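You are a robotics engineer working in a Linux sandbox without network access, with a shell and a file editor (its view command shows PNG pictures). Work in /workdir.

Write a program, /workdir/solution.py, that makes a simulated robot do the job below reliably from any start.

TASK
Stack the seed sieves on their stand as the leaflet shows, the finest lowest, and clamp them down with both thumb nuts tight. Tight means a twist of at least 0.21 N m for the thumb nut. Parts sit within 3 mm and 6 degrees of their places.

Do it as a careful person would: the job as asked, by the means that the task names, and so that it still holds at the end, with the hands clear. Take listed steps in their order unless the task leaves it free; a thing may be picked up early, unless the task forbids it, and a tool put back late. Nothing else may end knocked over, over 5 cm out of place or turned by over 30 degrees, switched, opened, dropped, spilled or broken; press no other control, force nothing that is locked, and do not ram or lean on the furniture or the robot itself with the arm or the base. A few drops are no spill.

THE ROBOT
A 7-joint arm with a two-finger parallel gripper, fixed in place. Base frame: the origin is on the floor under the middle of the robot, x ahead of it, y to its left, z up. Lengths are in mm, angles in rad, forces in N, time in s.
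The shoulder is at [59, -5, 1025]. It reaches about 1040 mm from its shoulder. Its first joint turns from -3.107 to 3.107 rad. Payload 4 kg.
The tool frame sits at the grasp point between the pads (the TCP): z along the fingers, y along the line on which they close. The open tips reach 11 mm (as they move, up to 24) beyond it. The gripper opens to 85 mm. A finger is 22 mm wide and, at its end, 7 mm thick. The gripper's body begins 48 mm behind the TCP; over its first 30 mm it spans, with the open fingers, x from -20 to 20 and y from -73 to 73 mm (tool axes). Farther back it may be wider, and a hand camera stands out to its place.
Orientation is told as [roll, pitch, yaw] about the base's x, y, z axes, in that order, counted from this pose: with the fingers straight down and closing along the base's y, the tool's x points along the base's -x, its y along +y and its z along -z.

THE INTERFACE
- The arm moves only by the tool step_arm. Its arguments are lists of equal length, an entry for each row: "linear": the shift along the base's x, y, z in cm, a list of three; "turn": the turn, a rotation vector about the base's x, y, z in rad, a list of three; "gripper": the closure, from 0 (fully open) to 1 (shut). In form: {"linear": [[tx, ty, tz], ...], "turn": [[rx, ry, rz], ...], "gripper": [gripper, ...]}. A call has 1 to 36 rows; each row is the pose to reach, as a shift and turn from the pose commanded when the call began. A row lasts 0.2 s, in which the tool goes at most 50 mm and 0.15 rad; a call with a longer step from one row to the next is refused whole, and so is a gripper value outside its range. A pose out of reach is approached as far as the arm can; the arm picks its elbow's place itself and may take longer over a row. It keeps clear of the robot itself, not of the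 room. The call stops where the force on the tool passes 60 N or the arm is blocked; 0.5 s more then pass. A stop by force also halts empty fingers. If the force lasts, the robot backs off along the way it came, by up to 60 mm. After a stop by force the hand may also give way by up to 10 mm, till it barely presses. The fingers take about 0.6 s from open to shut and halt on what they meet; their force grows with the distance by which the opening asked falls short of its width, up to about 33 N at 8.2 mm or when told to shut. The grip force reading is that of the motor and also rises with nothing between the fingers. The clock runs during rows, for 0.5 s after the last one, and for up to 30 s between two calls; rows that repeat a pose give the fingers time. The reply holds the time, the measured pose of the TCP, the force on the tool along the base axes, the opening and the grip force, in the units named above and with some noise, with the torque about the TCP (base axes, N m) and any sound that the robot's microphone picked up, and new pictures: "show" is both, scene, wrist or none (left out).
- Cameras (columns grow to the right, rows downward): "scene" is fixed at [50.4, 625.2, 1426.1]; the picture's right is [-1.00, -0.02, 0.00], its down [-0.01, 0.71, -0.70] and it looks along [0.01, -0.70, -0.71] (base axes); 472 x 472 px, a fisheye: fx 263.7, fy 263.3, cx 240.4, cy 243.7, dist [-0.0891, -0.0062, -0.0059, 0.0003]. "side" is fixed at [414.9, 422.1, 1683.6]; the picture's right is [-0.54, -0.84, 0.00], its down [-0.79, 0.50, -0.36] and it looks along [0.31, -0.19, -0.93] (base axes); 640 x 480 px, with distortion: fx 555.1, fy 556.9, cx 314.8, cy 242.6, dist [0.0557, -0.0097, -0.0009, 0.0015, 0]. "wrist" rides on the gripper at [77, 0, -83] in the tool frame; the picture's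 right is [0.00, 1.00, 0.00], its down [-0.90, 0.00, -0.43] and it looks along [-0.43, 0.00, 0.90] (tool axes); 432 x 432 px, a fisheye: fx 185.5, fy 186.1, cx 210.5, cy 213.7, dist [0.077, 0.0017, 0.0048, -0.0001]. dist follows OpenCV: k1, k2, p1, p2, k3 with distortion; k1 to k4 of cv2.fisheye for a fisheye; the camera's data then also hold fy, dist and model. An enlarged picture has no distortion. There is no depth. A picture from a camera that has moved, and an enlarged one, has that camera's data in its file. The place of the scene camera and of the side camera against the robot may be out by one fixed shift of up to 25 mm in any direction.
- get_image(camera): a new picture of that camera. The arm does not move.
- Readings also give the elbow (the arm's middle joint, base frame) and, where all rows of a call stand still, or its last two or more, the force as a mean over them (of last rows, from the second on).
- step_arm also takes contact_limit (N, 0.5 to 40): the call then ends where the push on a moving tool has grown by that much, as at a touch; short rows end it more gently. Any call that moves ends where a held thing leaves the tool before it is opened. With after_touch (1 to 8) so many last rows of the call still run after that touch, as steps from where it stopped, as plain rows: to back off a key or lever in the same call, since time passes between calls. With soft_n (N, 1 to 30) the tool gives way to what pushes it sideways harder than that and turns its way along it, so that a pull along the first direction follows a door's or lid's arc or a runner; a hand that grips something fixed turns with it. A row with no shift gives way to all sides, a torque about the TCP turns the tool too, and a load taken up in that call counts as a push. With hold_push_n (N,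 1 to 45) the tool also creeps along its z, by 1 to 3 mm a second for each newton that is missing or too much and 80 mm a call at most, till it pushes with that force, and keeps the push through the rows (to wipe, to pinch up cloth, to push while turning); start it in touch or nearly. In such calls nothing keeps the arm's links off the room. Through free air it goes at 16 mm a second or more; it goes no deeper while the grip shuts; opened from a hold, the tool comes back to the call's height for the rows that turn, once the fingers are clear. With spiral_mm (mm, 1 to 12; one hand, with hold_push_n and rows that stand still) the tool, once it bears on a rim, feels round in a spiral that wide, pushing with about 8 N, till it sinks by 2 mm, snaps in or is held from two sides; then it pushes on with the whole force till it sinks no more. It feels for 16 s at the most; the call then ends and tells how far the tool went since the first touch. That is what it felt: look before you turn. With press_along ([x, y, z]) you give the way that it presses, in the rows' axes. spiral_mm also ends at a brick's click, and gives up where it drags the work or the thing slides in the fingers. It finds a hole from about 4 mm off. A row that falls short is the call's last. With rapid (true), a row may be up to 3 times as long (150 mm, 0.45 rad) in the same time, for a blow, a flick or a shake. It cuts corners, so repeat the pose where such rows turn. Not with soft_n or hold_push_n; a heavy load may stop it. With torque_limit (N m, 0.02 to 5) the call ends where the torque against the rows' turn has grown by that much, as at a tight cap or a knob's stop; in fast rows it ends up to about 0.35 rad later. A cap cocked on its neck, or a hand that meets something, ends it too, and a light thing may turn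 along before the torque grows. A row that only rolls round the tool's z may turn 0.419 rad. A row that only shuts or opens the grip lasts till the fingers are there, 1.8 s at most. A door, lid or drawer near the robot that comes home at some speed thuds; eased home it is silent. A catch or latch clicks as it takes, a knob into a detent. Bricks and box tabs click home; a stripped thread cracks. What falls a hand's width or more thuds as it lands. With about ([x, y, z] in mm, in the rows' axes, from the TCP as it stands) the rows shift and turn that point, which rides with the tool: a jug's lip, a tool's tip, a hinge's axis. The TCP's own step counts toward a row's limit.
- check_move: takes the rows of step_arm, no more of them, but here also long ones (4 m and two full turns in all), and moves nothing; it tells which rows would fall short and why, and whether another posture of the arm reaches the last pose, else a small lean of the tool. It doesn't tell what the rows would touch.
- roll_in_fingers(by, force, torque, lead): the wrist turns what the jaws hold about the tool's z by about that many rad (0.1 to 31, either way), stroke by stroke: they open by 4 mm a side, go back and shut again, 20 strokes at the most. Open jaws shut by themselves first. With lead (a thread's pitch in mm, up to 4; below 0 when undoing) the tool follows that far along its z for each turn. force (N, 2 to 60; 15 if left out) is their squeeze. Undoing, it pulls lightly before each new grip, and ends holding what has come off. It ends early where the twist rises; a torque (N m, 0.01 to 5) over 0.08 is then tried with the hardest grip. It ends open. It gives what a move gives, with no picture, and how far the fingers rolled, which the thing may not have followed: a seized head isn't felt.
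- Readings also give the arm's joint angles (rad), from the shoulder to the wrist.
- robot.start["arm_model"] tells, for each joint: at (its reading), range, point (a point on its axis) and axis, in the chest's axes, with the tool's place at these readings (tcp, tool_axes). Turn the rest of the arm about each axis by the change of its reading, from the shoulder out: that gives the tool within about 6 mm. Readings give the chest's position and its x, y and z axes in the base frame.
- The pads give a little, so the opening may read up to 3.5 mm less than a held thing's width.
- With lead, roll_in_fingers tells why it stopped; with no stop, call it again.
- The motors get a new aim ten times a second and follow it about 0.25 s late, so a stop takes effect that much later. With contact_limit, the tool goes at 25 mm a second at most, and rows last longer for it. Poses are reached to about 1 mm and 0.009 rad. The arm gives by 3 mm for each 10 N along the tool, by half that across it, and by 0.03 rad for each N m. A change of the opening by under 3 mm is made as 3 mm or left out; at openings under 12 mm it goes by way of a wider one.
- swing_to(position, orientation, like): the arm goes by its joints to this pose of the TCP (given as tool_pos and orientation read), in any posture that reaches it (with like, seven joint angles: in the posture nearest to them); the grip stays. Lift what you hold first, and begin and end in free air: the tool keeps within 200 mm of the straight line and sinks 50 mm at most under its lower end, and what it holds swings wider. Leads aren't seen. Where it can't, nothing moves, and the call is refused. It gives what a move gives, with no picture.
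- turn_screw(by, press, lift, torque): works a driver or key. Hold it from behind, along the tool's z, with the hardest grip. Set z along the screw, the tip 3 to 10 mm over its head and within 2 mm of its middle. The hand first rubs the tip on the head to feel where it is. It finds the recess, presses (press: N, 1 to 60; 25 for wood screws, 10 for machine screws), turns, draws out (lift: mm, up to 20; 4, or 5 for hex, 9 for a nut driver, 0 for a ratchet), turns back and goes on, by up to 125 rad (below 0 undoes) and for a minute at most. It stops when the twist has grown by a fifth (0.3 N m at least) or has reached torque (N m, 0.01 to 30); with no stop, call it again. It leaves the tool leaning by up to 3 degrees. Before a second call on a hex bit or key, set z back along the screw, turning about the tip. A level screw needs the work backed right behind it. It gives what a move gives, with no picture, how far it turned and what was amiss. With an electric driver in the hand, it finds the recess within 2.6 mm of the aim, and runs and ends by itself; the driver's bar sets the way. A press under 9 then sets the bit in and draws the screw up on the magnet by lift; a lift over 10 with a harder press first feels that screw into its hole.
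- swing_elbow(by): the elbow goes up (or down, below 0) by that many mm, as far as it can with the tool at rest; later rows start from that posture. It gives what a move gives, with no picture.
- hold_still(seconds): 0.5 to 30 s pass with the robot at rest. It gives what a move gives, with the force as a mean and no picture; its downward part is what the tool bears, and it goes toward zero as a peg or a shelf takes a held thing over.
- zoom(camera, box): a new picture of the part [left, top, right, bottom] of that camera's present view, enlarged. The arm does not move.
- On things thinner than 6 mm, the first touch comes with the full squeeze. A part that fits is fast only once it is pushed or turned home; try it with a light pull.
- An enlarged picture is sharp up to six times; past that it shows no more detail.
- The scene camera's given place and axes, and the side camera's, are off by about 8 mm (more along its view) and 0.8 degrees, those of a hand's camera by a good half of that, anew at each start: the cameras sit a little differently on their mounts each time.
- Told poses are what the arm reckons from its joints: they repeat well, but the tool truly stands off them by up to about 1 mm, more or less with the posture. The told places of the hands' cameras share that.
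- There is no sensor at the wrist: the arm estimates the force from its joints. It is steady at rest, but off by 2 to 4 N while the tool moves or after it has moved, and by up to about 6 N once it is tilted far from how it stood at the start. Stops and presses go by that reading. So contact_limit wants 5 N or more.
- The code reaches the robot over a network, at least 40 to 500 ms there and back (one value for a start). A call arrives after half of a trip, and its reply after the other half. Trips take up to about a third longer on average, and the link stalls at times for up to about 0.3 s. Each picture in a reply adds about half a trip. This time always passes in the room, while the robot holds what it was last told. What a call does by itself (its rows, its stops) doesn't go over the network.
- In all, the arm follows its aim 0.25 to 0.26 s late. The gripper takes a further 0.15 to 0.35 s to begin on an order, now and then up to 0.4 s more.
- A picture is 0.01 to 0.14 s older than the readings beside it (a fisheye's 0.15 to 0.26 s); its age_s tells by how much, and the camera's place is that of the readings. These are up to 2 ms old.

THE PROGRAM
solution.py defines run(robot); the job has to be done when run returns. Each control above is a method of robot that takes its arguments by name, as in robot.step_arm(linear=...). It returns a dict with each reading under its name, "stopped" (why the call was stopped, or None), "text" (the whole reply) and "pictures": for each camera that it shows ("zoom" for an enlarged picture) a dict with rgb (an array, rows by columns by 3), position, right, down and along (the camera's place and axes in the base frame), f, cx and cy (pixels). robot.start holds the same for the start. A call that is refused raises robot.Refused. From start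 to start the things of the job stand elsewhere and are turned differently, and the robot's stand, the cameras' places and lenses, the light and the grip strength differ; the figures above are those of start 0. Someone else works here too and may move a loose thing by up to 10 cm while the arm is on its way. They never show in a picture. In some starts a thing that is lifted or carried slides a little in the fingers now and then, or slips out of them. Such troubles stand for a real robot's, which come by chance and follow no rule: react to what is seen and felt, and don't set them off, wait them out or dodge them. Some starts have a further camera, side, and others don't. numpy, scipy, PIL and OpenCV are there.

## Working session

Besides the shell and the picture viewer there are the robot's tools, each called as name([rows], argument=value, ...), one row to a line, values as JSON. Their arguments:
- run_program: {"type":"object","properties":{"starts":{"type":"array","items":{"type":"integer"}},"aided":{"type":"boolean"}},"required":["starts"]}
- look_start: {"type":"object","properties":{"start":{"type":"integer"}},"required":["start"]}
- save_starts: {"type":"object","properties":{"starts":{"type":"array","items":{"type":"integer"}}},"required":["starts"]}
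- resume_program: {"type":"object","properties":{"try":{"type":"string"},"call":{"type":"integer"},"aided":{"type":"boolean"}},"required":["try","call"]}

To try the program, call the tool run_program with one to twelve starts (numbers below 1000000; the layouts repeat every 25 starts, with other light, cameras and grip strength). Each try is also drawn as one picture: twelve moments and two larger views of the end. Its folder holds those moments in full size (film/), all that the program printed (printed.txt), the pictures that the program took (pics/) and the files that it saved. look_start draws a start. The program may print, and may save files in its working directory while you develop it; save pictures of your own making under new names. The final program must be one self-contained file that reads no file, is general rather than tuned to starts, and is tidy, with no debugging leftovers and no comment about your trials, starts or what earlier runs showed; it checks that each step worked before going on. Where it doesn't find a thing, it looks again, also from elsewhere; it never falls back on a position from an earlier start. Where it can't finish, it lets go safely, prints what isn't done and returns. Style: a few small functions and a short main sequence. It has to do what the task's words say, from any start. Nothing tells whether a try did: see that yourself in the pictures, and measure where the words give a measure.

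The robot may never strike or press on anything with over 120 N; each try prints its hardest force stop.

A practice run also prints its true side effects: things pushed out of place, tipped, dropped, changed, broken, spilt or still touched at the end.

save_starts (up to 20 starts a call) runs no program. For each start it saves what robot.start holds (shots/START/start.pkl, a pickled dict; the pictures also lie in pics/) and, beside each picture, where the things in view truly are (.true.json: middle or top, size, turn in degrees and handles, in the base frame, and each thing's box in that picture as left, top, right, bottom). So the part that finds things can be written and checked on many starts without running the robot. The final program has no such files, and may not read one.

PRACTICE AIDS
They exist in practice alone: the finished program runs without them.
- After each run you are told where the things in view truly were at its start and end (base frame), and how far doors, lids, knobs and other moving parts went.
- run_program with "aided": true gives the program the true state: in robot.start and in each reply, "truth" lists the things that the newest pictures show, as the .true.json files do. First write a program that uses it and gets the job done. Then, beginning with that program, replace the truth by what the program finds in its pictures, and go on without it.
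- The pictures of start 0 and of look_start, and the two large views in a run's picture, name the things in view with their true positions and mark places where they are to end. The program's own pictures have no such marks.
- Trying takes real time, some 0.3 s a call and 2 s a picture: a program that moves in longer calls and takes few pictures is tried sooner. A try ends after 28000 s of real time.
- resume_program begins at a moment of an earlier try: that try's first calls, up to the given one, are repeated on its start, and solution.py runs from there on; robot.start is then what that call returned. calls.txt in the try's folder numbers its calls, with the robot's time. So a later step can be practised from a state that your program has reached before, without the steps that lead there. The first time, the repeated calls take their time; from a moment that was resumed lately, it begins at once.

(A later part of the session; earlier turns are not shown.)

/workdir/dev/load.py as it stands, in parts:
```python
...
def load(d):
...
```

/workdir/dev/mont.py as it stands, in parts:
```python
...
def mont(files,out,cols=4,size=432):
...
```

View /workdir/pics/a.png

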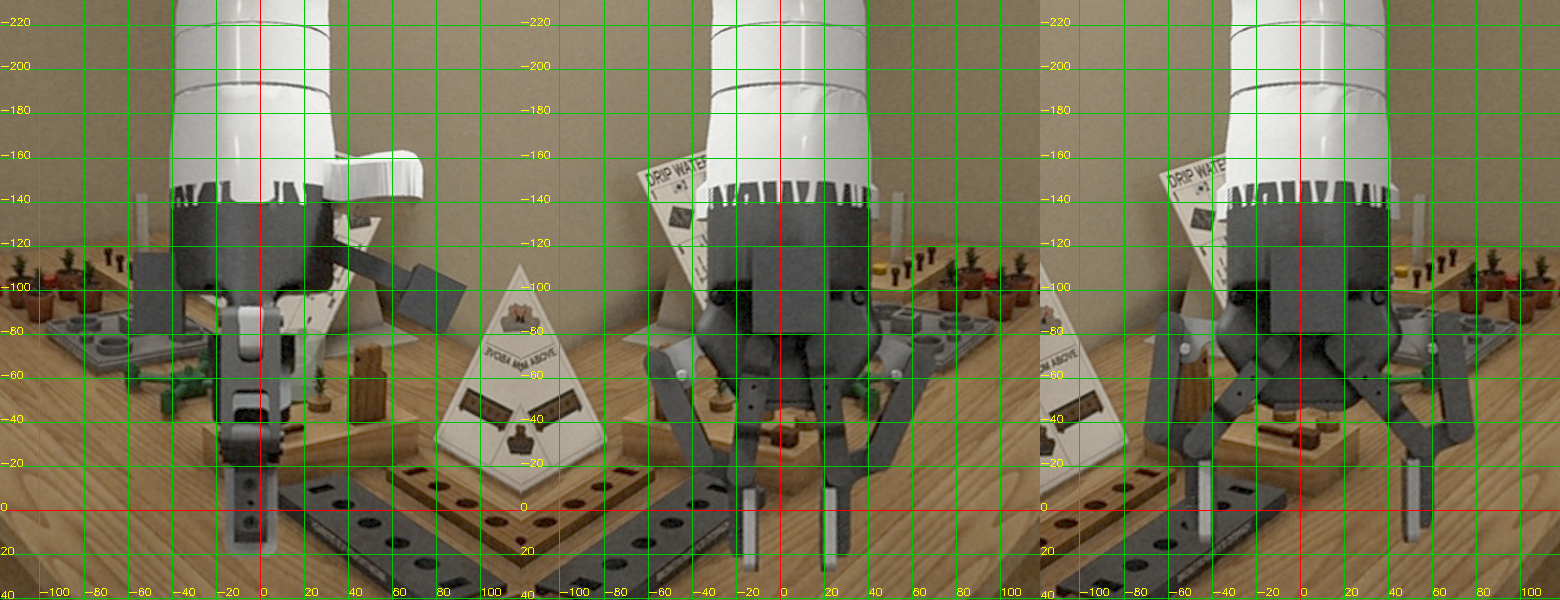

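```bash
cd /workdir; ls; ls dev runs; cat dev/proto.py; cat dev/rec.py; cat dev/load.py; cat dev/mont.py
```

```text
dev
pics
runs
shots
solution.py
start0
tab.py
dev:
he7.npy
he7b.npy
load.py
mont.py
proto.py
rec.py
t1.py
t2.py
t3.py
t4.py

runs:
002_start1
004_start0
005_start1
006_start1
007_start19
008_start9
009_start9
010_start9
011_start9
012_start0
import numpy as np, cv2, pickle
from scipy.spatial.transform import Rotation as Rot
R0=np.diag([-1.,1,-1])
def wrap(a): return (a+np.pi)%(2*np.pi)-np.pi
def down(psi): return Rot.from_rotvec([0,0,psi-np.pi]).as_matrix()@R0
class Arm:
    def __init__(s,robot):
        s.robot=robot; s.grip=0.; s.take(robot.start); s.n=0; s.log=[]
    def take(s,r):
        s.r=r; s.p=np.array(r['tool_pos'],float); s.R=Rot.from_euler('xyz',r['orientation']).as_matrix()@R0
        s.j=r['joint angles']; return r
    @property
    def psi(s): return np.arctan2(s.R[1,0],s.R[0,0])
    def say(s,t):
        r=s.r; print(t,'t',r['clock'],r['tool_pos'],'F',r['ft_force'],'T',r['torque'],'w',r['grip_width'],r['grasp_force'],'STOP' if r['stopped'] else '')
        extra=[l for l in r['text'].split('\n') if l.split(':')[0] not in ('clock','tool_pos','orientation','ft_force','torque','grip_width','grasp_force','joint angles','elbow','chest position','chest axes','mean force') and 'joints allow' not in l and 'changed by as much' not in l]
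        if extra: print('    >>',extra)
    def move(s,p,R=None,step=40,hold=0,**kw):
        p=np.array(p,float); R=s.R if R is None else R
        psi=np.arctan2(R[1,0],R[0,0]); b=np.arctan2(p[1],p[0]-60); b0=np.arctan2(s.p[1],s.p[0]-60)
        d=wrap(psi-s.psi)
        want=wrap(psi-b)-s.j[6]+wrap(b-b0)
        d+=2*np.pi*np.round((want-d)/(2*np.pi))
        rest=(Rot.from_matrix(R@s.R.T)*Rot.from_rotvec([0,0,-d])).as_rotvec()
        n=int(max(1,np.ceil(np.linalg.norm(p-s.p)/step),np.ceil((abs(d)+np.linalg.norm(rest))/.14)))
        if n>20 and abs(d)>2.8 or n+hold>36:
            s.move((p+s.p)/2,(Rot.from_rotvec(rest/2)*Rot.from_rotvec([0,0,d/2])).as_matrix()@s.R,step,**kw); return s.move(p,R,step,hold,**kw)
        ts=list(np.arange(1,n+1)/n)+[1.]*hold
        return s.take(s.robot.step_arm(linear=[((p-s.p)*t/10).tolist() for t in ts],turn=[(Rot.from_rotvec(rest*t)*Rot.from_rotvec([0,0,d*t])).as_rotvec().tolist() for t in ts],gripper=[s.grip]*len(ts),**kw))
    def rel(s,d,n=1,turn=(0,0,0),hold=0,**kw):
        ts=list(np.arange(1,n+1)/n)+[1.]*hold
        return s.take(s.robot.step_arm(linear=[(np.array(d)*t/10).tolist() for t in ts],turn=[(np.array(turn)*t).tolist() for t in ts],gripper=[s.grip]*len(ts),**kw))
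    def jaws(s,w,n=2):
        s.grip=float(np.clip(1-w/85,0,1)); return s.rel([0,0,0],n)
    def zoom_at(s,cam,P,half,c=None):
        c=c or s.robot.start['pictures'][cam]
        if cam=='wrist':
            pos=s.p+s.R@[77,0,-83.3]; A=np.array([[0,1,0],[-.9025,0,-.4306],[-.4306,0,.9025]])@s.R.T
        else: pos=c['position']; A=np.array([c['right'],c['down'],c['along']])
        q=A@(np.array(P)-pos)
        if c['model']=='fisheye':
            uv=cv2.fisheye.projectPoints(q.reshape(1,1,3),np.zeros(3),np.zeros(3),np.array([[c['f'],0,c['cx']],[0,c['fy'],c['cy']],[0,0,1]]),np.array(c['dist']))[0].ravel()
        else: uv=q[:2]/q[2]*c['f']+[c['cx'],c['cy']]
        h=half*c['f']/np.linalg.norm(q)
        H,W=c['rgb'].shape[:2]
        box=[int(max(0,uv[0]-h)),int(max(0,uv[1]-h)),int(min(W,uv[0]+h)),int(min(H,uv[1]+h))]
        return s.robot.zoom(camera=cam,box=box)
def truth(r):
    T={}
    for t in r['truth']:
        n=t['name']
        if n=='thumb nut' and n in T: n='nut2'
        T[n]=t
    return T
def lean(psi,az,t): return Rot.from_rotvec(t*np.array([np.sin(az),-np.cos(az),0])).as_matrix()@down(psi)
def look(a,P,R,dist,half,ray=0.15):
    cam=np.array(P)-dist*(R@[-np.sin(ray),0,np.cos(ray)])
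    a.move(cam-R@[77,0,-83.3],R,hold=1)
    return a.zoom_at('wrist',P,half)


class _Rec:
    def __init__(s, robot):
        import pickle
        s._r = robot; s.start = robot.start; s.Refused = robot.Refused; s._p = pickle
        s._f = open('rec.pkl', 'wb'); s.note('start', {}, robot.start)
    def note(s, name, kw, r):
        import cv2
        r = dict(r)
        if r.get('pictures'):
            r['pictures'] = {c: dict(p, rgb=cv2.imencode('.jpg', p['rgb'], [1, 97, cv2.IMWRITE_JPEG_SAMPLING_FACTOR, cv2.IMWRITE_JPEG_SAMPLING_FACTOR_444])[1]) for c, p in r['pictures'].items()}
        s._p.dump((name, kw, r), s._f); s._f.flush()
    def __getattr__(s, name):
        def call(**kw):
            r = getattr(s._r, name)(**kw); s.note(name, kw, r); return r
        return call


_run = run
def run(robot):
    _run(_Rec(robot))
import pickle,cv2,glob
def load(d):
    out=[]
    with open(glob.glob(f'/workdir/runs/{d}*/rec.pkl')[0],'rb') as f:
        while True:
            try: n,k,r=pickle.load(f)
            except (EOFError,pickle.UnpicklingError): break
            for p in (r.get('pictures') or {}).values(): p['rgb']=cv2.imdecode(p['rgb'],1)
            out.append((n,k,r))
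    return out
import sys,cv2,numpy as np,glob
def mont(files,out,cols=4,size=432):
    ims=[]
    for f in files:
        im=cv2.imread(f) if isinstance(f,str) else f
        s=size/max(im.shape[:2]); im=cv2.resize(im,None,fx=s,fy=s,interpolation=cv2.INTER_AREA if s<1 else cv2.INTER_CUBIC)
        c=np.zeros((size,size,3),np.uint8); c[:im.shape[0],:im.shape[1]]=im[:size,:size]
        if isinstance(f,str): cv2.putText(c,f.split('/')[-1][:-4],(3,14),0,.5,(0,255,255),1)
        ims.append(c)
    while len(ims)%cols: ims.append(np.zeros_like(ims[0]))
    cv2.imwrite(out,np.vstack([np.hstack(ims[i:i+cols]) for i in range(0,len(ims),cols)]))
if __name__=='__main__':
    d=sys.argv[1]; cols=int(sys.argv[2]); size=int(sys.argv[3])
    fs=[f for n in sys.argv[4:] for f in sorted(glob.glob(f'{d}/pics/{int(n):03d}_*.png'))]
    mont(fs,'/workdir/pics/a.png',cols,size)
```

```bash
cd /workdir; cat dev/t2.py; echo -------; cat dev/t3.py; echo ------; cat tab.py; python3 tab.py | head -150
```

```text
import sys; sys.path.insert(0,'dev')
from load import *; from proto import *
from mont import mont
from scipy.optimize import least_squares
np.set_printoptions(suppress=True,precision=3,linewidth=150)
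L=load('007')
pics=[r['pictures']['zoom'] for n,k,r in L if n=='zoom']
def proj(p,he,P):
    A=np.array([p['right'],p['down'],p['along']])
    q=Rot.from_rotvec(he[3:6]/100).apply((P-p['position'])@A.T-he[:3])
    return q[:,:2]/q[:,2:]*p['f']*(1+he[6]/100)+[p['cx'],p['cy']]
th=np.linspace(0,2*np.pi,40,endpoint=False)
def circ(c,r,e=0): return np.array(c)+r*np.c_[np.cos(th+e),np.sin(th+e),0*th]
def measure(p,uv,n,rng):
    s=np.arange(-rng-1,rng+1.01,.5)
    xy=(uv[:,None]+s[None,:,None]*n[:,None]).astype(np.float32)
    im=cv2.GaussianBlur(p['rgb'].astype(np.float32),(0,0),.8)
    v=cv2.remap(im,xy[...,0],xy[...,1],cv2.INTER_LINEAR,borderMode=cv2.BORDER_REPLICATE)
    g=np.linalg.norm(v[:,2:]-v[:,:-2],axis=2); s=s[1:-1]
    i=np.clip(np.argmax(g,1),1,len(s)-2); k=np.arange(len(i))
    a,b,c=g[k,i-1],g[k,i],g[k,i+1]
    d=s[i]+.5*np.clip(.5*(a-c)/(a-2*b+c-1e-9),-1,1)
    ok=(b>8)&(b>=a)&(b>=c)&(uv>3).all(1)&(uv<428).all(1)
    return uv+d[:,None]*n,ok
# stage 1: studs by blob
x0=dict(x=629,y=190,yaw=0,span=58,zt=934,rt=3.1,zs=909,rs=8,zr=769,ri=31.5,zf=765,rf=30,ro=35)
keys=list(x0)
def model(x,e=0):
    g=dict(zip(keys,x[7:])); u=np.array([-np.sin(g['yaw']/100),np.cos(g['yaw']/100),0]); c=np.array([g['x'],g['y'],0])
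    return [circ(c+sg*g['span']*u+[0,0,g['zt']],g['rt'],e) for sg in(1,-1)]+[circ(c+sg*g['span']*u+[0,0,g['zs']],g['rs'],e) for sg in(1,-1)]+[circ(c+[0,0,g['zr']],g['ri'],e),circ(c+[0,0,g['zf']],g['rf'],e)]
x=np.r_[np.zeros(7),list(x0.values())]
# coarse: find stud tips by circle vote
obs=[]
for v in range(13):
    for j in (0,1):
        p=pics[4*v+1+j]; uv=proj(p,x,model(x)[j]); 
        im=cv2.GaussianBlur(p['rgb'].astype(np.float32).min(2),(0,0),1.5); c=uv.mean(0); d=uv-c
        m=np.zeros((81,81),np.float32); o=m.copy()
        cv2.fillPoly(m,[np.int32(d*.9+40)],1); cv2.fillPoly(o,[np.int32(d*1.25+40)],1); cv2.fillPoly(o,[np.int32(d*1.05+40)],0)
        sc=cv2.filter2D(im,-1,m/m.sum()-o/o.sum()); yy,xx=np.mgrid[:432,:432]; sc[np.hypot(xx-c[0],yy-c[1])>70]=-1e3
        i=np.unravel_index(sc.argmax(),sc.shape); obs.append((p,j,np.array(i[::-1]),sc.max()))
def f(z):
    return np.r_[np.concatenate([proj(p,z,model(z)[j].mean(0)[None])[0]-c for p,j,c,s in obs]),(z-x)*.1,z[6]*100]
r=least_squares(f,x,loss='cauchy',f_scale=3); x=r.x; print(x[:7],dict(zip(keys,x[7:].round(2).tolist()))); print(np.abs(r.fun[:52]).round(0))
for rng in (7,5,4,3,3):
    O=[]
    for v in range(13):
        for pi,js in ((1,(0,2)),(2,(1,3)),(3,(4,5))):
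            p=pics[4*v+pi]
            for j in js:
                uv=proj(p,x,model(x)[j]); t=proj(p,x,model(x,.01)[j])-uv; n=t[:,::-1]*[1,-1]; n/=np.linalg.norm(n,axis=1)[:,None]
                m,ok=measure(p,uv,n,rng); O.append((p,j,m,n,ok,v))
    def f(z,sp=False):
        M=model(z); R=[((proj(p,z,M[j])-m)*n).sum(1)[ok] for p,j,m,n,ok,v in O]
        return R if sp else np.r_[np.concatenate(R),(z-x)*.01,z[6]*float(sys.argv[1])]
    r=least_squares(f,x,loss='cauchy',f_scale=1); x=r.x
print(x[:7],dict(zip(keys,x[7:].round(2).tolist())))
R=f(x,1); print(np.array([np.median(np.abs(a)) if len(a) else -1 for a in R]).reshape(13,6).round(1))
np.save('dev/he7.npy',x)
ims=[]
for i in [1,3,13,15,21,23,37,39]:
    im=cv2.resize(pics[i]['rgb'][...,::-1],None,fx=1,fy=1)
    for P in model(x):
        for u in proj(pics[i],x,P): cv2.circle(im,tuple(np.int32(np.clip(u,-999,999)*16)),12,(0,0,255),-1,cv2.LINE_AA,4)
    ims.append(im)
mont(ims,'pics/a.png',4,432)
-------
import sys; sys.path.insert(0,'dev')
src=open('dev/t2.py').read()
exec(src[:src.index('# stage 1')])
he=np.load('dev/he7.npy')[:7]; he[2]=-2.5; he[1]=0.; 
he=np.array([-3.0,2.2,-2.5,-.746,-.583,.451,0])
G=dict(x=629.3,y=189.2,yaw=-.34,span=57,zt=934,rt=3.08,zs=909.6,rs=7.1,zr=769,ri=32.2,zf=765,rf=30,
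 px=562.3,py=317.3,pz=779,pri=27.,yx=531.3,yy=177.3,yz=779,yri=27.,yro=29,lx=659.3,ly=54.3,lz=773,lr=12.5,lz2=758,lr2=28.5,nx=486.3,ny=374.3,nz=765,nr=4.3,bx=787.3,by=67.3,bz=761,ba=117,bh=57,br=5,bw=12,sl=74,sw=49)
keys=list(G)
def rect(c,a,l,w,e):
    u=np.array([np.cos(a),np.sin(a),0]); v=np.array([-u[1],u[0],0]); t=np.linspace(-.8,.8,10)[:,None]+e
    return np.concatenate([c+sg*l*u+t*w*v for sg in(1,-1)]+[c+sg*w*v+t*l*u for sg in(1,-1)])
def model(x,e=0):
    g=dict(zip(keys,x[7:])); u=np.array([-np.sin(g['yaw']/100),np.cos(g['yaw']/100),0]); c=np.array([g['x'],g['y'],0])
    b=np.array([g['bx'],g['by'],g['bz']]); a=np.radians(g['ba']); ub=np.array([np.cos(a),np.sin(a),0])
    return [circ(c+sg*g['span']*u+[0,0,g['zt']],g['rt'],e) for sg in(1,-1)]+[circ(c+sg*g['span']*u+[0,0,g['zs']],g['rs'],e) for sg in(1,-1)]+[circ(c+[0,0,g['zr']],g['ri'],e),circ(c+[0,0,g['zf']],g['rf'],e),
     circ([g['px'],g['py'],g['pz']],29,e),circ([g['px'],g['py'],g['pz']],g['pri'],e),circ([g['yx'],g['yy'],g['yz']],g['yro'],e),circ([g['yx'],g['yy'],g['yz']],g['yri'],e),
     circ([g['lx'],g['ly'],g['lz']],g['lr'],e),circ([g['lx'],g['ly'],g['lz2']],g['lr2'],e),circ([g['nx'],g['ny'],g['nz']],g['nr'],e),
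     rect(b,a,72,g['bw'],e),circ(b+ub*g['bh'],g['br'],e),circ(b-ub*g['bh'],g['br'],e),rect(c+[0,0,765],g['yaw']/100+np.pi/2,g['sl'],g['sw'],e)]
x=np.r_[he,list(G.values())]
pairs=[(4*v+pi,j) for v in range(13) for pi,js in ((0,(16,)),(1,(0,2)),(2,(1,3)),(3,(4,5))) for j in js]
for k,js in enumerate([(6,7),(8,9),(10,11),(12,),(13,14,15)]): pairs+=[(52+3*k+v,j) for v in range(3) for j in js]
for rng in (12,8,5,4,3,3,2.5):
    O=[]
    for i,j in pairs:
        p=pics[i]; uv=proj(p,x,model(x)[j]); t=proj(p,x,model(x,.01)[j])-uv; n=t[:,::-1]*[1,-1]; n/=np.linalg.norm(n,axis=1)[:,None]
        m,ok=measure(p,uv,n,rng if j<6 else min(rng,4)); O.append((p,j,m,n,ok))
    def f(z,sp=False):
        M=model(z); R=[((proj(p,z,M[j])-m)*n).sum(1)[ok]*(j<6 or rng<6) for p,j,m,n,ok in O]
        return R if sp else np.r_[np.concatenate(R),(z-x)*.01,z[6]*1000,(z[7+keys.index('zt')]-934)*(rng>6)*100]
    x=least_squares(f,x,loss='cauchy',f_scale=1,max_nfev=15).x
print(x[:7],dict(zip(keys,x[7:].round(2).tolist())))
ims=[]
for i in [20,53,54,56,59,60,62,65]:
    im=cv2.resize(pics[i]['rgb'][...,::-1],None,fx=1,fy=1)
    for P in model(x):
        for u in proj(pics[i],x,P): cv2.circle(im,tuple(np.int32(np.clip(u,-999,999)*16)),12,(0,0,255),-1,cv2.LINE_AA,4)
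    ims.append(im)
mont(ims,'pics/a.png',4,432)
np.save('dev/he7b.npy',x)
------
import json,pickle,glob,sys
for s in range(13,25):
    d=pickle.load(open(f'shots/{s}/start.pkl','rb'))
    T={}
    for f in glob.glob(f'shots/{s}/pics/*.true.json'):
        for t in json.load(open(f))['things']:
            T[(t['name'],tuple(t.get('centre',())))]=t
    print('==',s,d['tool_pos'],list(d['pictures']))
    for k in sorted(T):
        t=T[k]
        if 'size' not in t: print('   ',t); continue
        if t['name'] in ('clear tube','walnut peg'): continue
        print('  ',t['name'].ljust(13),[int(v) for v in t['centre']],int(t['yaw']),t['tilt'] or '', t['size'] if 'board' in t['name'] else '')
== 13 [192.9, 409.3, 1014.5] ['scene', 'wrist', 'side']
   blue sieve    [740, 119, 764] 38  
   catch pan     [406, 310, 764] 137  
   clamp bar     [653, 338, 762] 149 18 
    {'name': 'fleece', 'centre': [392.0, 640.0, 757.0], 'corners': [[354.0, 517.0, 741.0], [525.0, 602.0, 769.0], [456.0, 715.0, 742.0], [249.0, 685.0, 754.0]], 'top_z': 805.0, 'own_corners': [[494.0, 606.0, 741.0], [456.0, 715.0, 742.0], [306.0, 626.0, 741.0], [354.0, 517.0, 741.0]], 'lies_open': 0.28, 'box': [415, 231, 453, 277]}
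   green sieve   [266, 327, 764] -135  
   red sieve     [425, 428, 764] 145  
   sieve lid     [611, 148, 761] -43  
   sieve stand   [539, 247, 842] -45  
   thumb nut     [504, 461, 757] -151  
   thumb nut     [661, 87, 757] -18  
   yellow sieve  [573, 75, 764] 59  
== 14 [374.7, 201.4, 1078.4] ['scene', 'wrist', 'side']
   blue sieve    [598, -38, 764] 33  
   catch pan     [646, 283, 764] 2  
   clamp bar     [820, 68, 762] -81 6 
   green sieve   [521, 408, 762] -119 14 
   red sieve     [759, 317, 764] 158  
   sieve lid     [709, 5, 761] -90  
   sieve stand   [679, 140, 842] -90  
   thumb nut     [567, 178, 757] 48  
   thumb nut     [688, -90, 757] 133  
   yellow sieve  [577, 98, 764] -10  
== 15 [66.4, -370.3, 1084.8] ['scene', 'wrist', 'side']
   blue sieve    [94, -588, 764] 42  
   catch pan     [218, -381, 764] -173  
   clamp bar     [287, -665, 760] -146 25 
   green sieve   [87, -462, 764] -39  
   red sieve     [416, -418, 764] 22  
   sieve board   [233, -530, 750] -135  [540.0, 310.0, 18.0]
   sieve lid     [151, -639, 761] -135  
   sieve stand   [225, -523, 842] -135  
   thumb nut     [13, -597, 757] 131  
   thumb nut     [453, -538, 755] -84 48 
   yellow sieve  [39, -686, 764] 112  
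== 16 [265.6, 375.4, 1022.0] ['scene', 'wrist', 'side']
   blue sieve    [704, 158, 764] -161  
   catch pan     [348, 349, 764] -178  
   clamp bar     [654, 422, 755] -29 14 
    {'name': 'fleece', 'centre': [392.0, 711.0, 757.0], 'corners': [[354.0, 588.0, 741.0], [525.0, 672.0, 769.0], [456.0, 785.0, 742.0], [249.0, 756.0, 754.0]], 'top_z': 805.0, 'own_corners': [[494.0, 677.0, 741.0], [456.0, 785.0, 742.0], [306.0, 697.0, 741.0], [354.0, 588.0, 741.0]], 'lies_open': 0.28}
   green sieve   [323, 492, 763] -72 22 
   red sieve     [470, 450, 764] -46  
   sieve board   [539, 315, 750] -46  [540.0, 310.0, 18.0]
   sieve lid     [665, 248, 761] -150  
   sieve stand   [532, 308, 842] -46  
   thumb nut     [445, 541, 757] -4  
   thumb nut     [616, 105, 757] -143  
   yellow sieve  [518, 180, 764] -146  
== 17 [372.6, 269.4, 1095.0] ['scene', 'wrist', 'side']
   blue sieve    [667, -76, 764] 12  
   catch pan     [591, 336, 764] -3  
   clamp bar     [833, 93, 747] -89 180 
   green sieve   [497, 94, 764] 43  
   red sieve     [694, 332, 764] -180  
   sieve lid     [691, 10, 761] -80  
   sieve stand   [634, 139, 842] -89  
   thumb nut     [592, -103, 757] 11  
   thumb nut     [768, 266, 757] -133  
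   yellow sieve  [535, -17, 764] 56  
== 18 [462.9, -9.7, 1097.8] ['scene', 'wrist', 'side']
   blue sieve    [680, -51, 764] 84  
   catch pan     [528, 357, 764] 7  
   clamp bar     [755, 212, 765] 110  
   green sieve   [514, 245, 764] -180  
   red sieve     [645, 326, 764] -131  
   sieve board   [639, 190, 750] -90  [540.0, 310.0, 18.0]
   sieve lid     [722, 46, 761] 135  
   sieve stand   [629, 190, 842] -90  
   thumb nut     [534, -64, 757] 93  
   thumb nut     [550, 434, 757] -99  
   yellow sieve  [531, 12, 764] 165  
== 19 [434.9, 155.1, 1065.3] ['scene', 'wrist', 'side']
   blue sieve    [530, 86, 764] 94  
   catch pan     [562, 318, 764] -179  
   clamp bar     [787, 68, 755] 117  
   green sieve   [580, 437, 764] -6  
   red sieve     [691, 369, 764] 96  
   sieve board   [639, 190, 750] -90  [540.0, 310.0, 18.0]
   sieve lid     [659, 55, 761] -90  
   sieve stand   [629, 190, 842] -90  
   thumb nut     [486, 375, 757] 90  
   thumb nut     [603, -4, 757] -9  
   yellow sieve  [531, 178, 764] -91  
== 20 [336.1, -313.8, 1049.5] ['scene', 'wrist', 'side']
   blue sieve    [507, -184, 764] 101  
   catch pan     [570, 160, 764] 170  
   clamp bar     [753, -13, 755] -76  
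   green sieve   [487, 296, 764] 124  
   red sieve     [662, 175, 764] -60  
   sieve lid     [652, -65, 761] -51  
   sieve stand   [495, 19, 842] -161  
   thumb nut     [587, -166, 757] -131  
   thumb nut     [689, 250, 757] -113  
   yellow sieve  [517, -95, 764] -90  
== 21 [495.1, 96.9, 1028.7] ['scene', 'wrist', 'side']
   blue sieve    [683, -100, 764] 163  
   catch pan     [652, 297, 764] 62  
   clamp bar     [818, 187, 763] 17 22 
   green sieve   [521, 293, 762] 107 14 
   red sieve     [746, 267, 764] -9  
   sieve board   [689, 140, 750] -90  [540.0, 310.0, 18.0]
   sieve lid     [748, 9, 761] -39  
   sieve stand   [679, 140, 842] -90  
   thumb nut     [572, 180, 757] 55  
   thumb nut     [595, -61, 757] 115  
   yellow sieve  [663, -17, 764] -176  
== 22 [434.6, -149.9, 1101.5] ['scene', 'wrist', 'side']
   blue sieve    [745, -188, 764] -90  
   catch pan     [600, 172, 764] -90  
   clamp bar     [861, 131, 747] -83  
   green sieve   [538, 315, 762] 106 19 
   red sieve     [586, 10, 764] -149  
   sieve lid     [655, -208, 761] 179  
   sieve stand   [729, -53, 842] 168  
   thumb nut     [549, 234, 757] -41  
   thumb nut     [579, 90, 757] -137  
   yellow sieve  [577, -107, 764] 159  
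== 23 [259.3, 379.9, 1017.6] ['scene', 'wrist', 'side']
   blue sieve    [648, -33, 764] 1  
   catch pan     [527, 239, 764] -15  
   clamp bar     [762, 167, 764] 29 16 
   green sieve   [545, 415, 764] -23  
   red sieve     [684, 335, 764] -90  
   sieve lid     [677, 65, 761] 85  
   sieve stand   [629, 190, 842] -90  
   thumb nut     [486, 337, 757] 122  
   thumb nut     [536, -12, 757] 176  
   yellow sieve  [554, 55, 764] -90  
== 24 [459.8, 9.1, 1101.1] ['scene', 'wrist', 'side']
   blue sieve    [531, 9, 764] -104  
   catch pan     [526, 392, 764] 131  
   clamp bar     [789, 248, 755] -98  
   green sieve   [635, 489, 764] -38  
   red sieve     [684, 385, 764] -90  
   sieve lid     [659, 105, 761] -90  
   sieve stand   [616, 248, 842] 24  
   thumb nut     [475, 508, 755] -6 54 
   thumb nut     [607, 27, 757] 146  
   yellow sieve  [554, 105, 764] -90  
```

```bash
cd /workdir; sed -i 's/range(13,25)/range(0,13)/' tab.py; python3 tab.py | grep -v fleece; python3 - <<'E'
import json,glob,pickle
print(json.dumps(json.load(open(glob.glob('shots/9/pics/*wrist*.true.json')[0])))[:3000])
d=pickle.load(open('shots/9/start.pkl','rb')); print({k:v for k,v in d.items() if k!='pictures'})
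print({k:(v if k!='rgb' else v.shape) for k,v in d['pictures']['wrist'].items()})
E
```

```text
== 0 [432.0, 157.8, 1016.0] ['scene', 'wrist', 'side']
   blue sieve    [659, -15, 764] 154  
   catch pan     [622, 385, 764] -63  
   clamp bar     [781, 15, 755] -82  
   green sieve   [797, 446, 764] 29  
   red sieve     [772, 361, 764] 96  
   sieve board   [689, 240, 750] -90  [540.0, 310.0, 18.0]
   sieve lid     [709, 105, 761] -90  
   sieve stand   [679, 240, 842] -90  
   thumb nut     [519, 424, 749] -55  
   thumb nut     [576, 134, 757] -136  
   yellow sieve  [577, 231, 764] 178  
== 1 [446.7, 131.5, 1096.4] ['scene', 'wrist', 'side']
   blue sieve    [749, -50, 764] 170  
   catch pan     [604, 275, 764] -90  
   clamp bar     [789, 140, 765] -90  
   green sieve   [600, 376, 764] 27  
   red sieve     [751, 348, 764] -154  
   sieve board   [689, 140, 750] -90  [540.0, 310.0, 18.0]
   sieve lid     [638, -75, 761] 135  
   sieve stand   [679, 140, 842] -90  
   thumb nut     [570, 139, 757] 93  
   thumb nut     [772, 36, 757] -172  
   yellow sieve  [612, 13, 764] -179  
== 2 [459.6, -8.4, 1079.3] ['scene', 'wrist', 'side']
   blue sieve    [613, -94, 764] 32  
   catch pan     [528, 220, 764] -84  
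   clamp bar     [777, 319, 755] 112  
   green sieve   [570, 370, 764] 140  
   red sieve     [639, 265, 764] -159  
   sieve board   [639, 140, 750] -90  [540.0, 310.0, 18.0]
   sieve lid     [652, -5, 761] 87  
   sieve stand   [629, 140, 842] -90  
   thumb nut     [521, 158, 757] -9  
   thumb nut     [524, -90, 757] -87  
   yellow sieve  [554, 5, 764] -90  
== 3 [476.6, -117.5, 1056.6] ['scene', 'wrist', 'side']
   blue sieve    [638, -105, 764] -66  
   catch pan     [554, 275, 764] -90  
   clamp bar     [763, 45, 760] -104 26 
   green sieve   [586, 420, 762] 11 20 
   red sieve     [715, 310, 764] -178  
   sieve board   [639, 140, 750] -90  [540.0, 310.0, 18.0]
   sieve lid     [640, -6, 761] 126  
   sieve stand   [629, 140, 842] -90  
   thumb nut     [494, 404, 757] -112  
   thumb nut     [561, -100, 757] 100  
   yellow sieve  [532, 195, 764] 178  
== 4 [436.5, 144.6, 1025.5] ['scene', 'wrist', 'side']
   blue sieve    [723, -59, 764] 34  
   catch pan     [611, 285, 764] -177  
   clamp bar     [761, 151, 763] -62 7 
   green sieve   [491, 98, 764] -178  
   red sieve     [719, 309, 764] -114  
   sieve board   [639, 140, 750] -90  [540.0, 310.0, 18.0]
   sieve lid     [531, 240, 761] 11  
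   sieve stand   [629, 140, 842] -90  
   thumb nut     [486, 370, 757] -49  
   thumb nut     [573, -73, 757] -157  
   yellow sieve  [571, -3, 764] -157  
== 5 [440.9, 131.4, 1098.9] ['scene', 'wrist', 'side']
   blue sieve    [630, -94, 764] -123  
   catch pan     [498, 276, 764] -90  
   clamp bar     [440, 59, 755] -94  
   green sieve   [539, 408, 764] 85  
   red sieve     [611, 314, 764] 4  
   sieve board   [583, 141, 750] -90  [540.0, 310.0, 18.0]
   sieve lid     [603, 6, 761] -90  
   sieve stand   [556, 115, 842] 180  
   thumb nut     [507, -51, 757] -96  
   thumb nut     [620, 404, 757] 33  
   yellow sieve  [498, 6, 764] -90  
== 6 [459.7, 11.1, 1112.4] ['scene', 'wrist', 'side']
   blue sieve    [681, -179, 764] 90  
   catch pan     [574, 136, 764] 121  
   clamp bar     [825, 74, 761] -92 24 
   green sieve   [707, 303, 764] 85  
   red sieve     [687, 187, 764] -84  
   sieve board   [689, 40, 750] -90  [540.0, 310.0, 18.0]
   sieve lid     [692, -101, 761] 85  
   sieve stand   [679, 40, 842] -90  
   thumb nut     [575, -17, 757] -172  
   thumb nut     [839, 180, 757] 115  
   yellow sieve  [581, -94, 764] 57  
== 7 [446.1, -110.8, 1050.0] ['scene', 'wrist', 'side']
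   blue sieve    [670, -181, 764] 83  
   catch pan     [490, 152, 764] 162  
   clamp bar     [689, 40, 765] -90  
   green sieve   [737, 169, 764] 107  
   red sieve     [654, 229, 764] 178  
   sieve board   [589, 40, 750] -90  [540.0, 310.0, 18.0]
   sieve lid     [609, -95, 761] -90  
   sieve stand   [561, 26, 842] 156  
   thumb nut     [566, -179, 757] 152  
   thumb nut     [598, 318, 754] -72 35 
   yellow sieve  [495, -175, 764] -108  
== 8 [428.8, 165.9, 1055.6] ['scene', 'wrist', 'side']
   blue sieve    [738, -194, 764] -157  
   catch pan     [654, 175, 764] -90  
   clamp bar     [872, 126, 762] -111 5 
   green sieve   [574, 253, 762] 77 16 
   red sieve     [737, 181, 764] -54  
   sieve lid     [759, -95, 761] -90  
   sieve stand   [729, 40, 842] -90  
   thumb nut     [662, -121, 757] -72  
   thumb nut     [740, 325, 749] -111  
   yellow sieve  [630, -44, 764] -165  
== 9 [439.7, 133.9, 1093.0] ['scene', 'wrist', 'side']
   blue sieve    [547, -162, 764] 131  
   catch pan     [499, 225, 764] -91  
   clamp bar     [683, 88, 765] -91  
   green sieve   [458, 308, 764] -38  
   red sieve     [644, 263, 764] -165  
   sieve board   [583, 89, 750] -91  [540.0, 310.0, 18.0]
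   sieve lid     [601, -46, 761] -91  
   sieve stand   [573, 109, 842] 165  
   thumb nut     [432, 177, 757] -143  
   thumb nut     [663, -76, 757] 165  
   yellow sieve  [504, -74, 764] -176  
== 10 [321.3, 268.0, 1050.5] ['scene', 'wrist', 'side']
   blue sieve    [746, -114, 764] 144  
   catch pan     [653, 309, 764] 121  
   clamp bar     [824, 84, 761] -90 30 
   green sieve   [542, 130, 764] 29  
   red sieve     [753, 263, 764] -10  
   sieve lid     [739, 15, 761] -159  
   sieve stand   [679, 140, 842] -90  
   thumb nut     [579, 418, 754] 144 30 
   thumb nut     [759, 141, 757] -9  
   yellow sieve  [603, -75, 764] 69  
== 11 [447.7, -104.4, 1085.1] ['scene', 'wrist', 'side']
   blue sieve    [639, 17, 764] -21  
   catch pan     [586, 373, 764] 164  
   clamp bar     [790, 236, 755] -92  
   green sieve   [660, 495, 764] 164  
   red sieve     [702, 405, 764] -179  
   sieve lid     [670, 107, 761] -90  
   sieve stand   [641, 242, 842] -90  
   thumb nut     [487, 455, 753] -16 26 
   thumb nut     [569, 40, 757] -150  
   yellow sieve  [543, 272, 764] -1  
== 12 [532.7, -107.7, 1012.7] ['scene', 'wrist', 'side']
   blue sieve    [706, -150, 764] -64  
   catch pan     [630, 293, 764] -68  
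   clamp bar     [821, 51, 762] 79 39 
   green sieve   [519, 188, 761] -123 13 
   red sieve     [771, 283, 764] 34  
   sieve board   [689, 90, 750] -90  [540.0, 310.0, 18.0]
   sieve lid     [739, -52, 761] -86  
   sieve stand   [667, 112, 842] -162  
   thumb nut     [574, 367, 754] 57 35 
   thumb nut     [607, -157, 757] -90  
   yellow sieve  [606, -73, 764] -118  
{"time_s": 0.0, "things": [{"name": "sieve stand", "centre": [573.0, 109.0, 842.0], "size": [150.0, 100.0, 185.0], "yaw": 165.0, "tilt": 0, "foot_top_z": [749.0, 934.0], "box": [178, 184, 230, 288]}, {"name": "catch pan", "centre": [499.0, 225.0, 764.0], "size": [58.0, 58.0, 30.0], "yaw": -91.0, "tilt": 0, "foot_top_z": [749.0, 779.0], "box": [238, 176, 265, 204]}, {"name": "blue sieve", "centre": [547.0, -162.0, 764.0], "size": [58.0, 58.0, 30.0], "yaw": 131.0, "tilt": 0, "foot_top_z": [749.0, 779.0], "box": [88, 197, 111, 221]}, {"name": "green sieve", "centre": [458.0, 308.0, 764.0], "size": [58.0, 58.0, 30.0], "yaw": -38.0, "tilt": 0, "foot_top_z": [749.0, 779.0], "box": [273, 160, 302, 188]}, {"name": "yellow sieve", "centre": [504.0, -74.0, 764.0], "size": [58.0, 58.0, 30.0], "yaw": -176.0, "tilt": 0, "foot_top_z": [749.0, 779.0], "box": [113, 180, 139, 206]}, {"name": "red sieve", "centre": [644.0, 263.0, 764.0], "size": [58.0, 58.0, 30.0], "yaw": -165.0, "tilt": 0, "foot_top_z": [749.0, 779.0], "box": [249, 231, 272, 254]}, {"name": "sieve lid", "centre": [601.0, -46.0, 761.0], "size": [58.0, 58.0, 24.0], "yaw": -91.0, "tilt": 0, "foot_top_z": [749.0, 773.0], "box": [134, 216, 155, 237]}, {"name": "clamp bar", "centre": [683.0, 88.0, 765.0], "size": [144.0, 24.0, 12.0], "yaw": -91.0, "tilt": 0, "foot_top_z": [759.0, 771.0], "box": [169, 249, 222, 259]}, {"name": "thumb nut", "centre": [432.0, 177.0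, 757.0], "size": [28.0, 28.0, 16.0], "yaw": -143.0, "tilt": 0, "foot_top_z": [749.0, 765.0], "box": [225, 154, 238, 167]}, {"name": "thumb nut", "centre": [663.0, -76.0, 757.0], "size": [28.0, 28.0, 16.0], "yaw": 165.0, "tilt": 0, "foot_top_z": [749.0, 765.0], "box": [133, 241, 144, 247]}, {"name": "sieve board", "centre": [583.0, 89.0, 750.0], "size": [540.0, 310.0, 18.0], "yaw": -91.0, "tilt": 0, "foot_top_z": [741.0, 759.0], "box": [89, 160, 306, 263]}]}
{'stopped': None, 'text': 'clock: 0.0\ntool_pos: [439.7, 133.9, 1093.0]\norientation: [0.0, 0.0, 0.002]\nft_force: [0.0, 0.0, 0.0]\ntorque: [0.0, 0.0, 0.0]\ngrip_width: 85.2\ngrasp_force: 0.1\njoint angles: [-0.433, 0.424, -1.176, 1.435, 0.389, 1.538, 2.419]\nelbow: [207.9, -79.1, 1411.1]\nchest position: [0.0, 0.0, 1024.9]\nchest axes: [[1.0, 0.0004, 0.0], [-0.0004, 1.0, 0.0], [0.0, 0.0, 1.0]]', 'clock': 0.0, 'tool_pos': [439.7, 133.9, 1093.0], 'orientation': [0.0, 0.0, 0.002], 'ft_force': [0.0, 0.0, 0.0], 'torque': [0.0, 0.0, 0.0], 'grip_width': 85.2, 'grasp_force': 0.1, 'joint angles': [-0.433, 0.424, -1.176, 1.435, 0.389, 1.538, 2.419], 'elbow': [207.9, -79.1, 1411.1], 'chest position': [0.0, 0.0, 1024.9], 'chest axes': [[1.0, 0.0004, 0.0], [-0.0004, 1.0, 0.0], [0.0, 0.0, 1.0]], 'arm_model': {'at': [-0.43302, 0.42377, -1.17565, 1.43518, 0.38903, 1.53764, 2.4199], 'range': [[-3.05433, 3.05433], [-2.19911, 2.19911], [-3.05433, 3.05433], [0.03491, 2.53073], [-3.05433, 3.05433], [-2.04204, 2.04204], [-3.05433, 3.05433]], 'point': [[60.0, 0.0, -128.4], [57.7, -4.9, 0.0], [133.6, -47.0, 191.8], [208.3, -78.8, 386.0], [360.7, 63.4, 381.4], [440.0, 133.6, 377.8], [439.8, 133.7, 210.4]], 'axis': [[0.0, 0.0, 1.0], [0.4196, 0.9077, 0.0], [-0.3732, 0.1725, -0.9116], [-0.6021, 0.7024, 0.3795], [-0.7498, -0.6608, 0.0335], [-0.6612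, 0.7502, 0.0005], [0.0006, -0.0001, 1.0]], 'slides': [False, False, False, False, False, False, False], 'tcp': [439.7, 133.7, 68.3], 'tool_axes': [[-1.0, -0.0006, 0.0006], [-0.0006, 1.0, 0.0001], [-0.0006, 0.0001, -1.0]]}}
{'position': array([ 363.2,  133.7, 1176.6]), 'right': array([-9.e-04,  1.e+00,  9.e-04]), 'down': array([9.032e-01, 5.000e-04, 4.292e-01]), 'along': array([ 0.4292,  0.0011, -0.9032]), 'f': 185.5, 'cx': 210.5, 'cy': 213.7, 'fy': 186.1, 'dist': array([ 0.077 ,  0.0017,  0.0048, -0.0001]), 'model': 'fisheye', 'age_s': 0.251, 'rgb': (432, 432, 3)}
```

View /workdir/start0/pics/000_side.png

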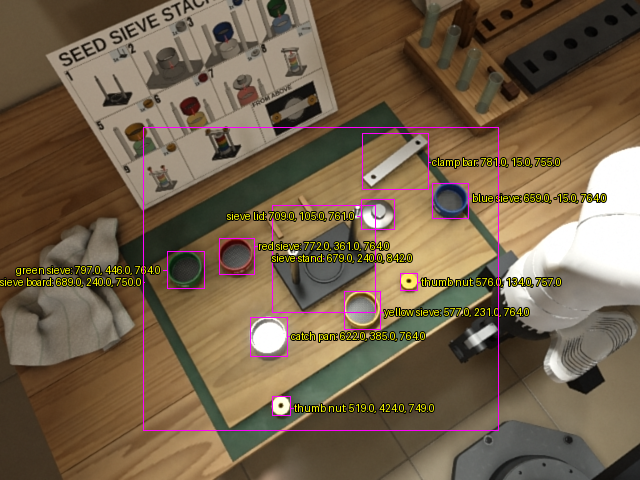

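```bash
cd /workdir; python3 - <<'E'
import sys; sys.path.insert(0,'dev')
from mont import mont
import glob
mont([f'shots/{s}/pics/000_wrist.png' for s in range(25)],'pics/a.png',5,340)
E
```

```text
(no output)
```

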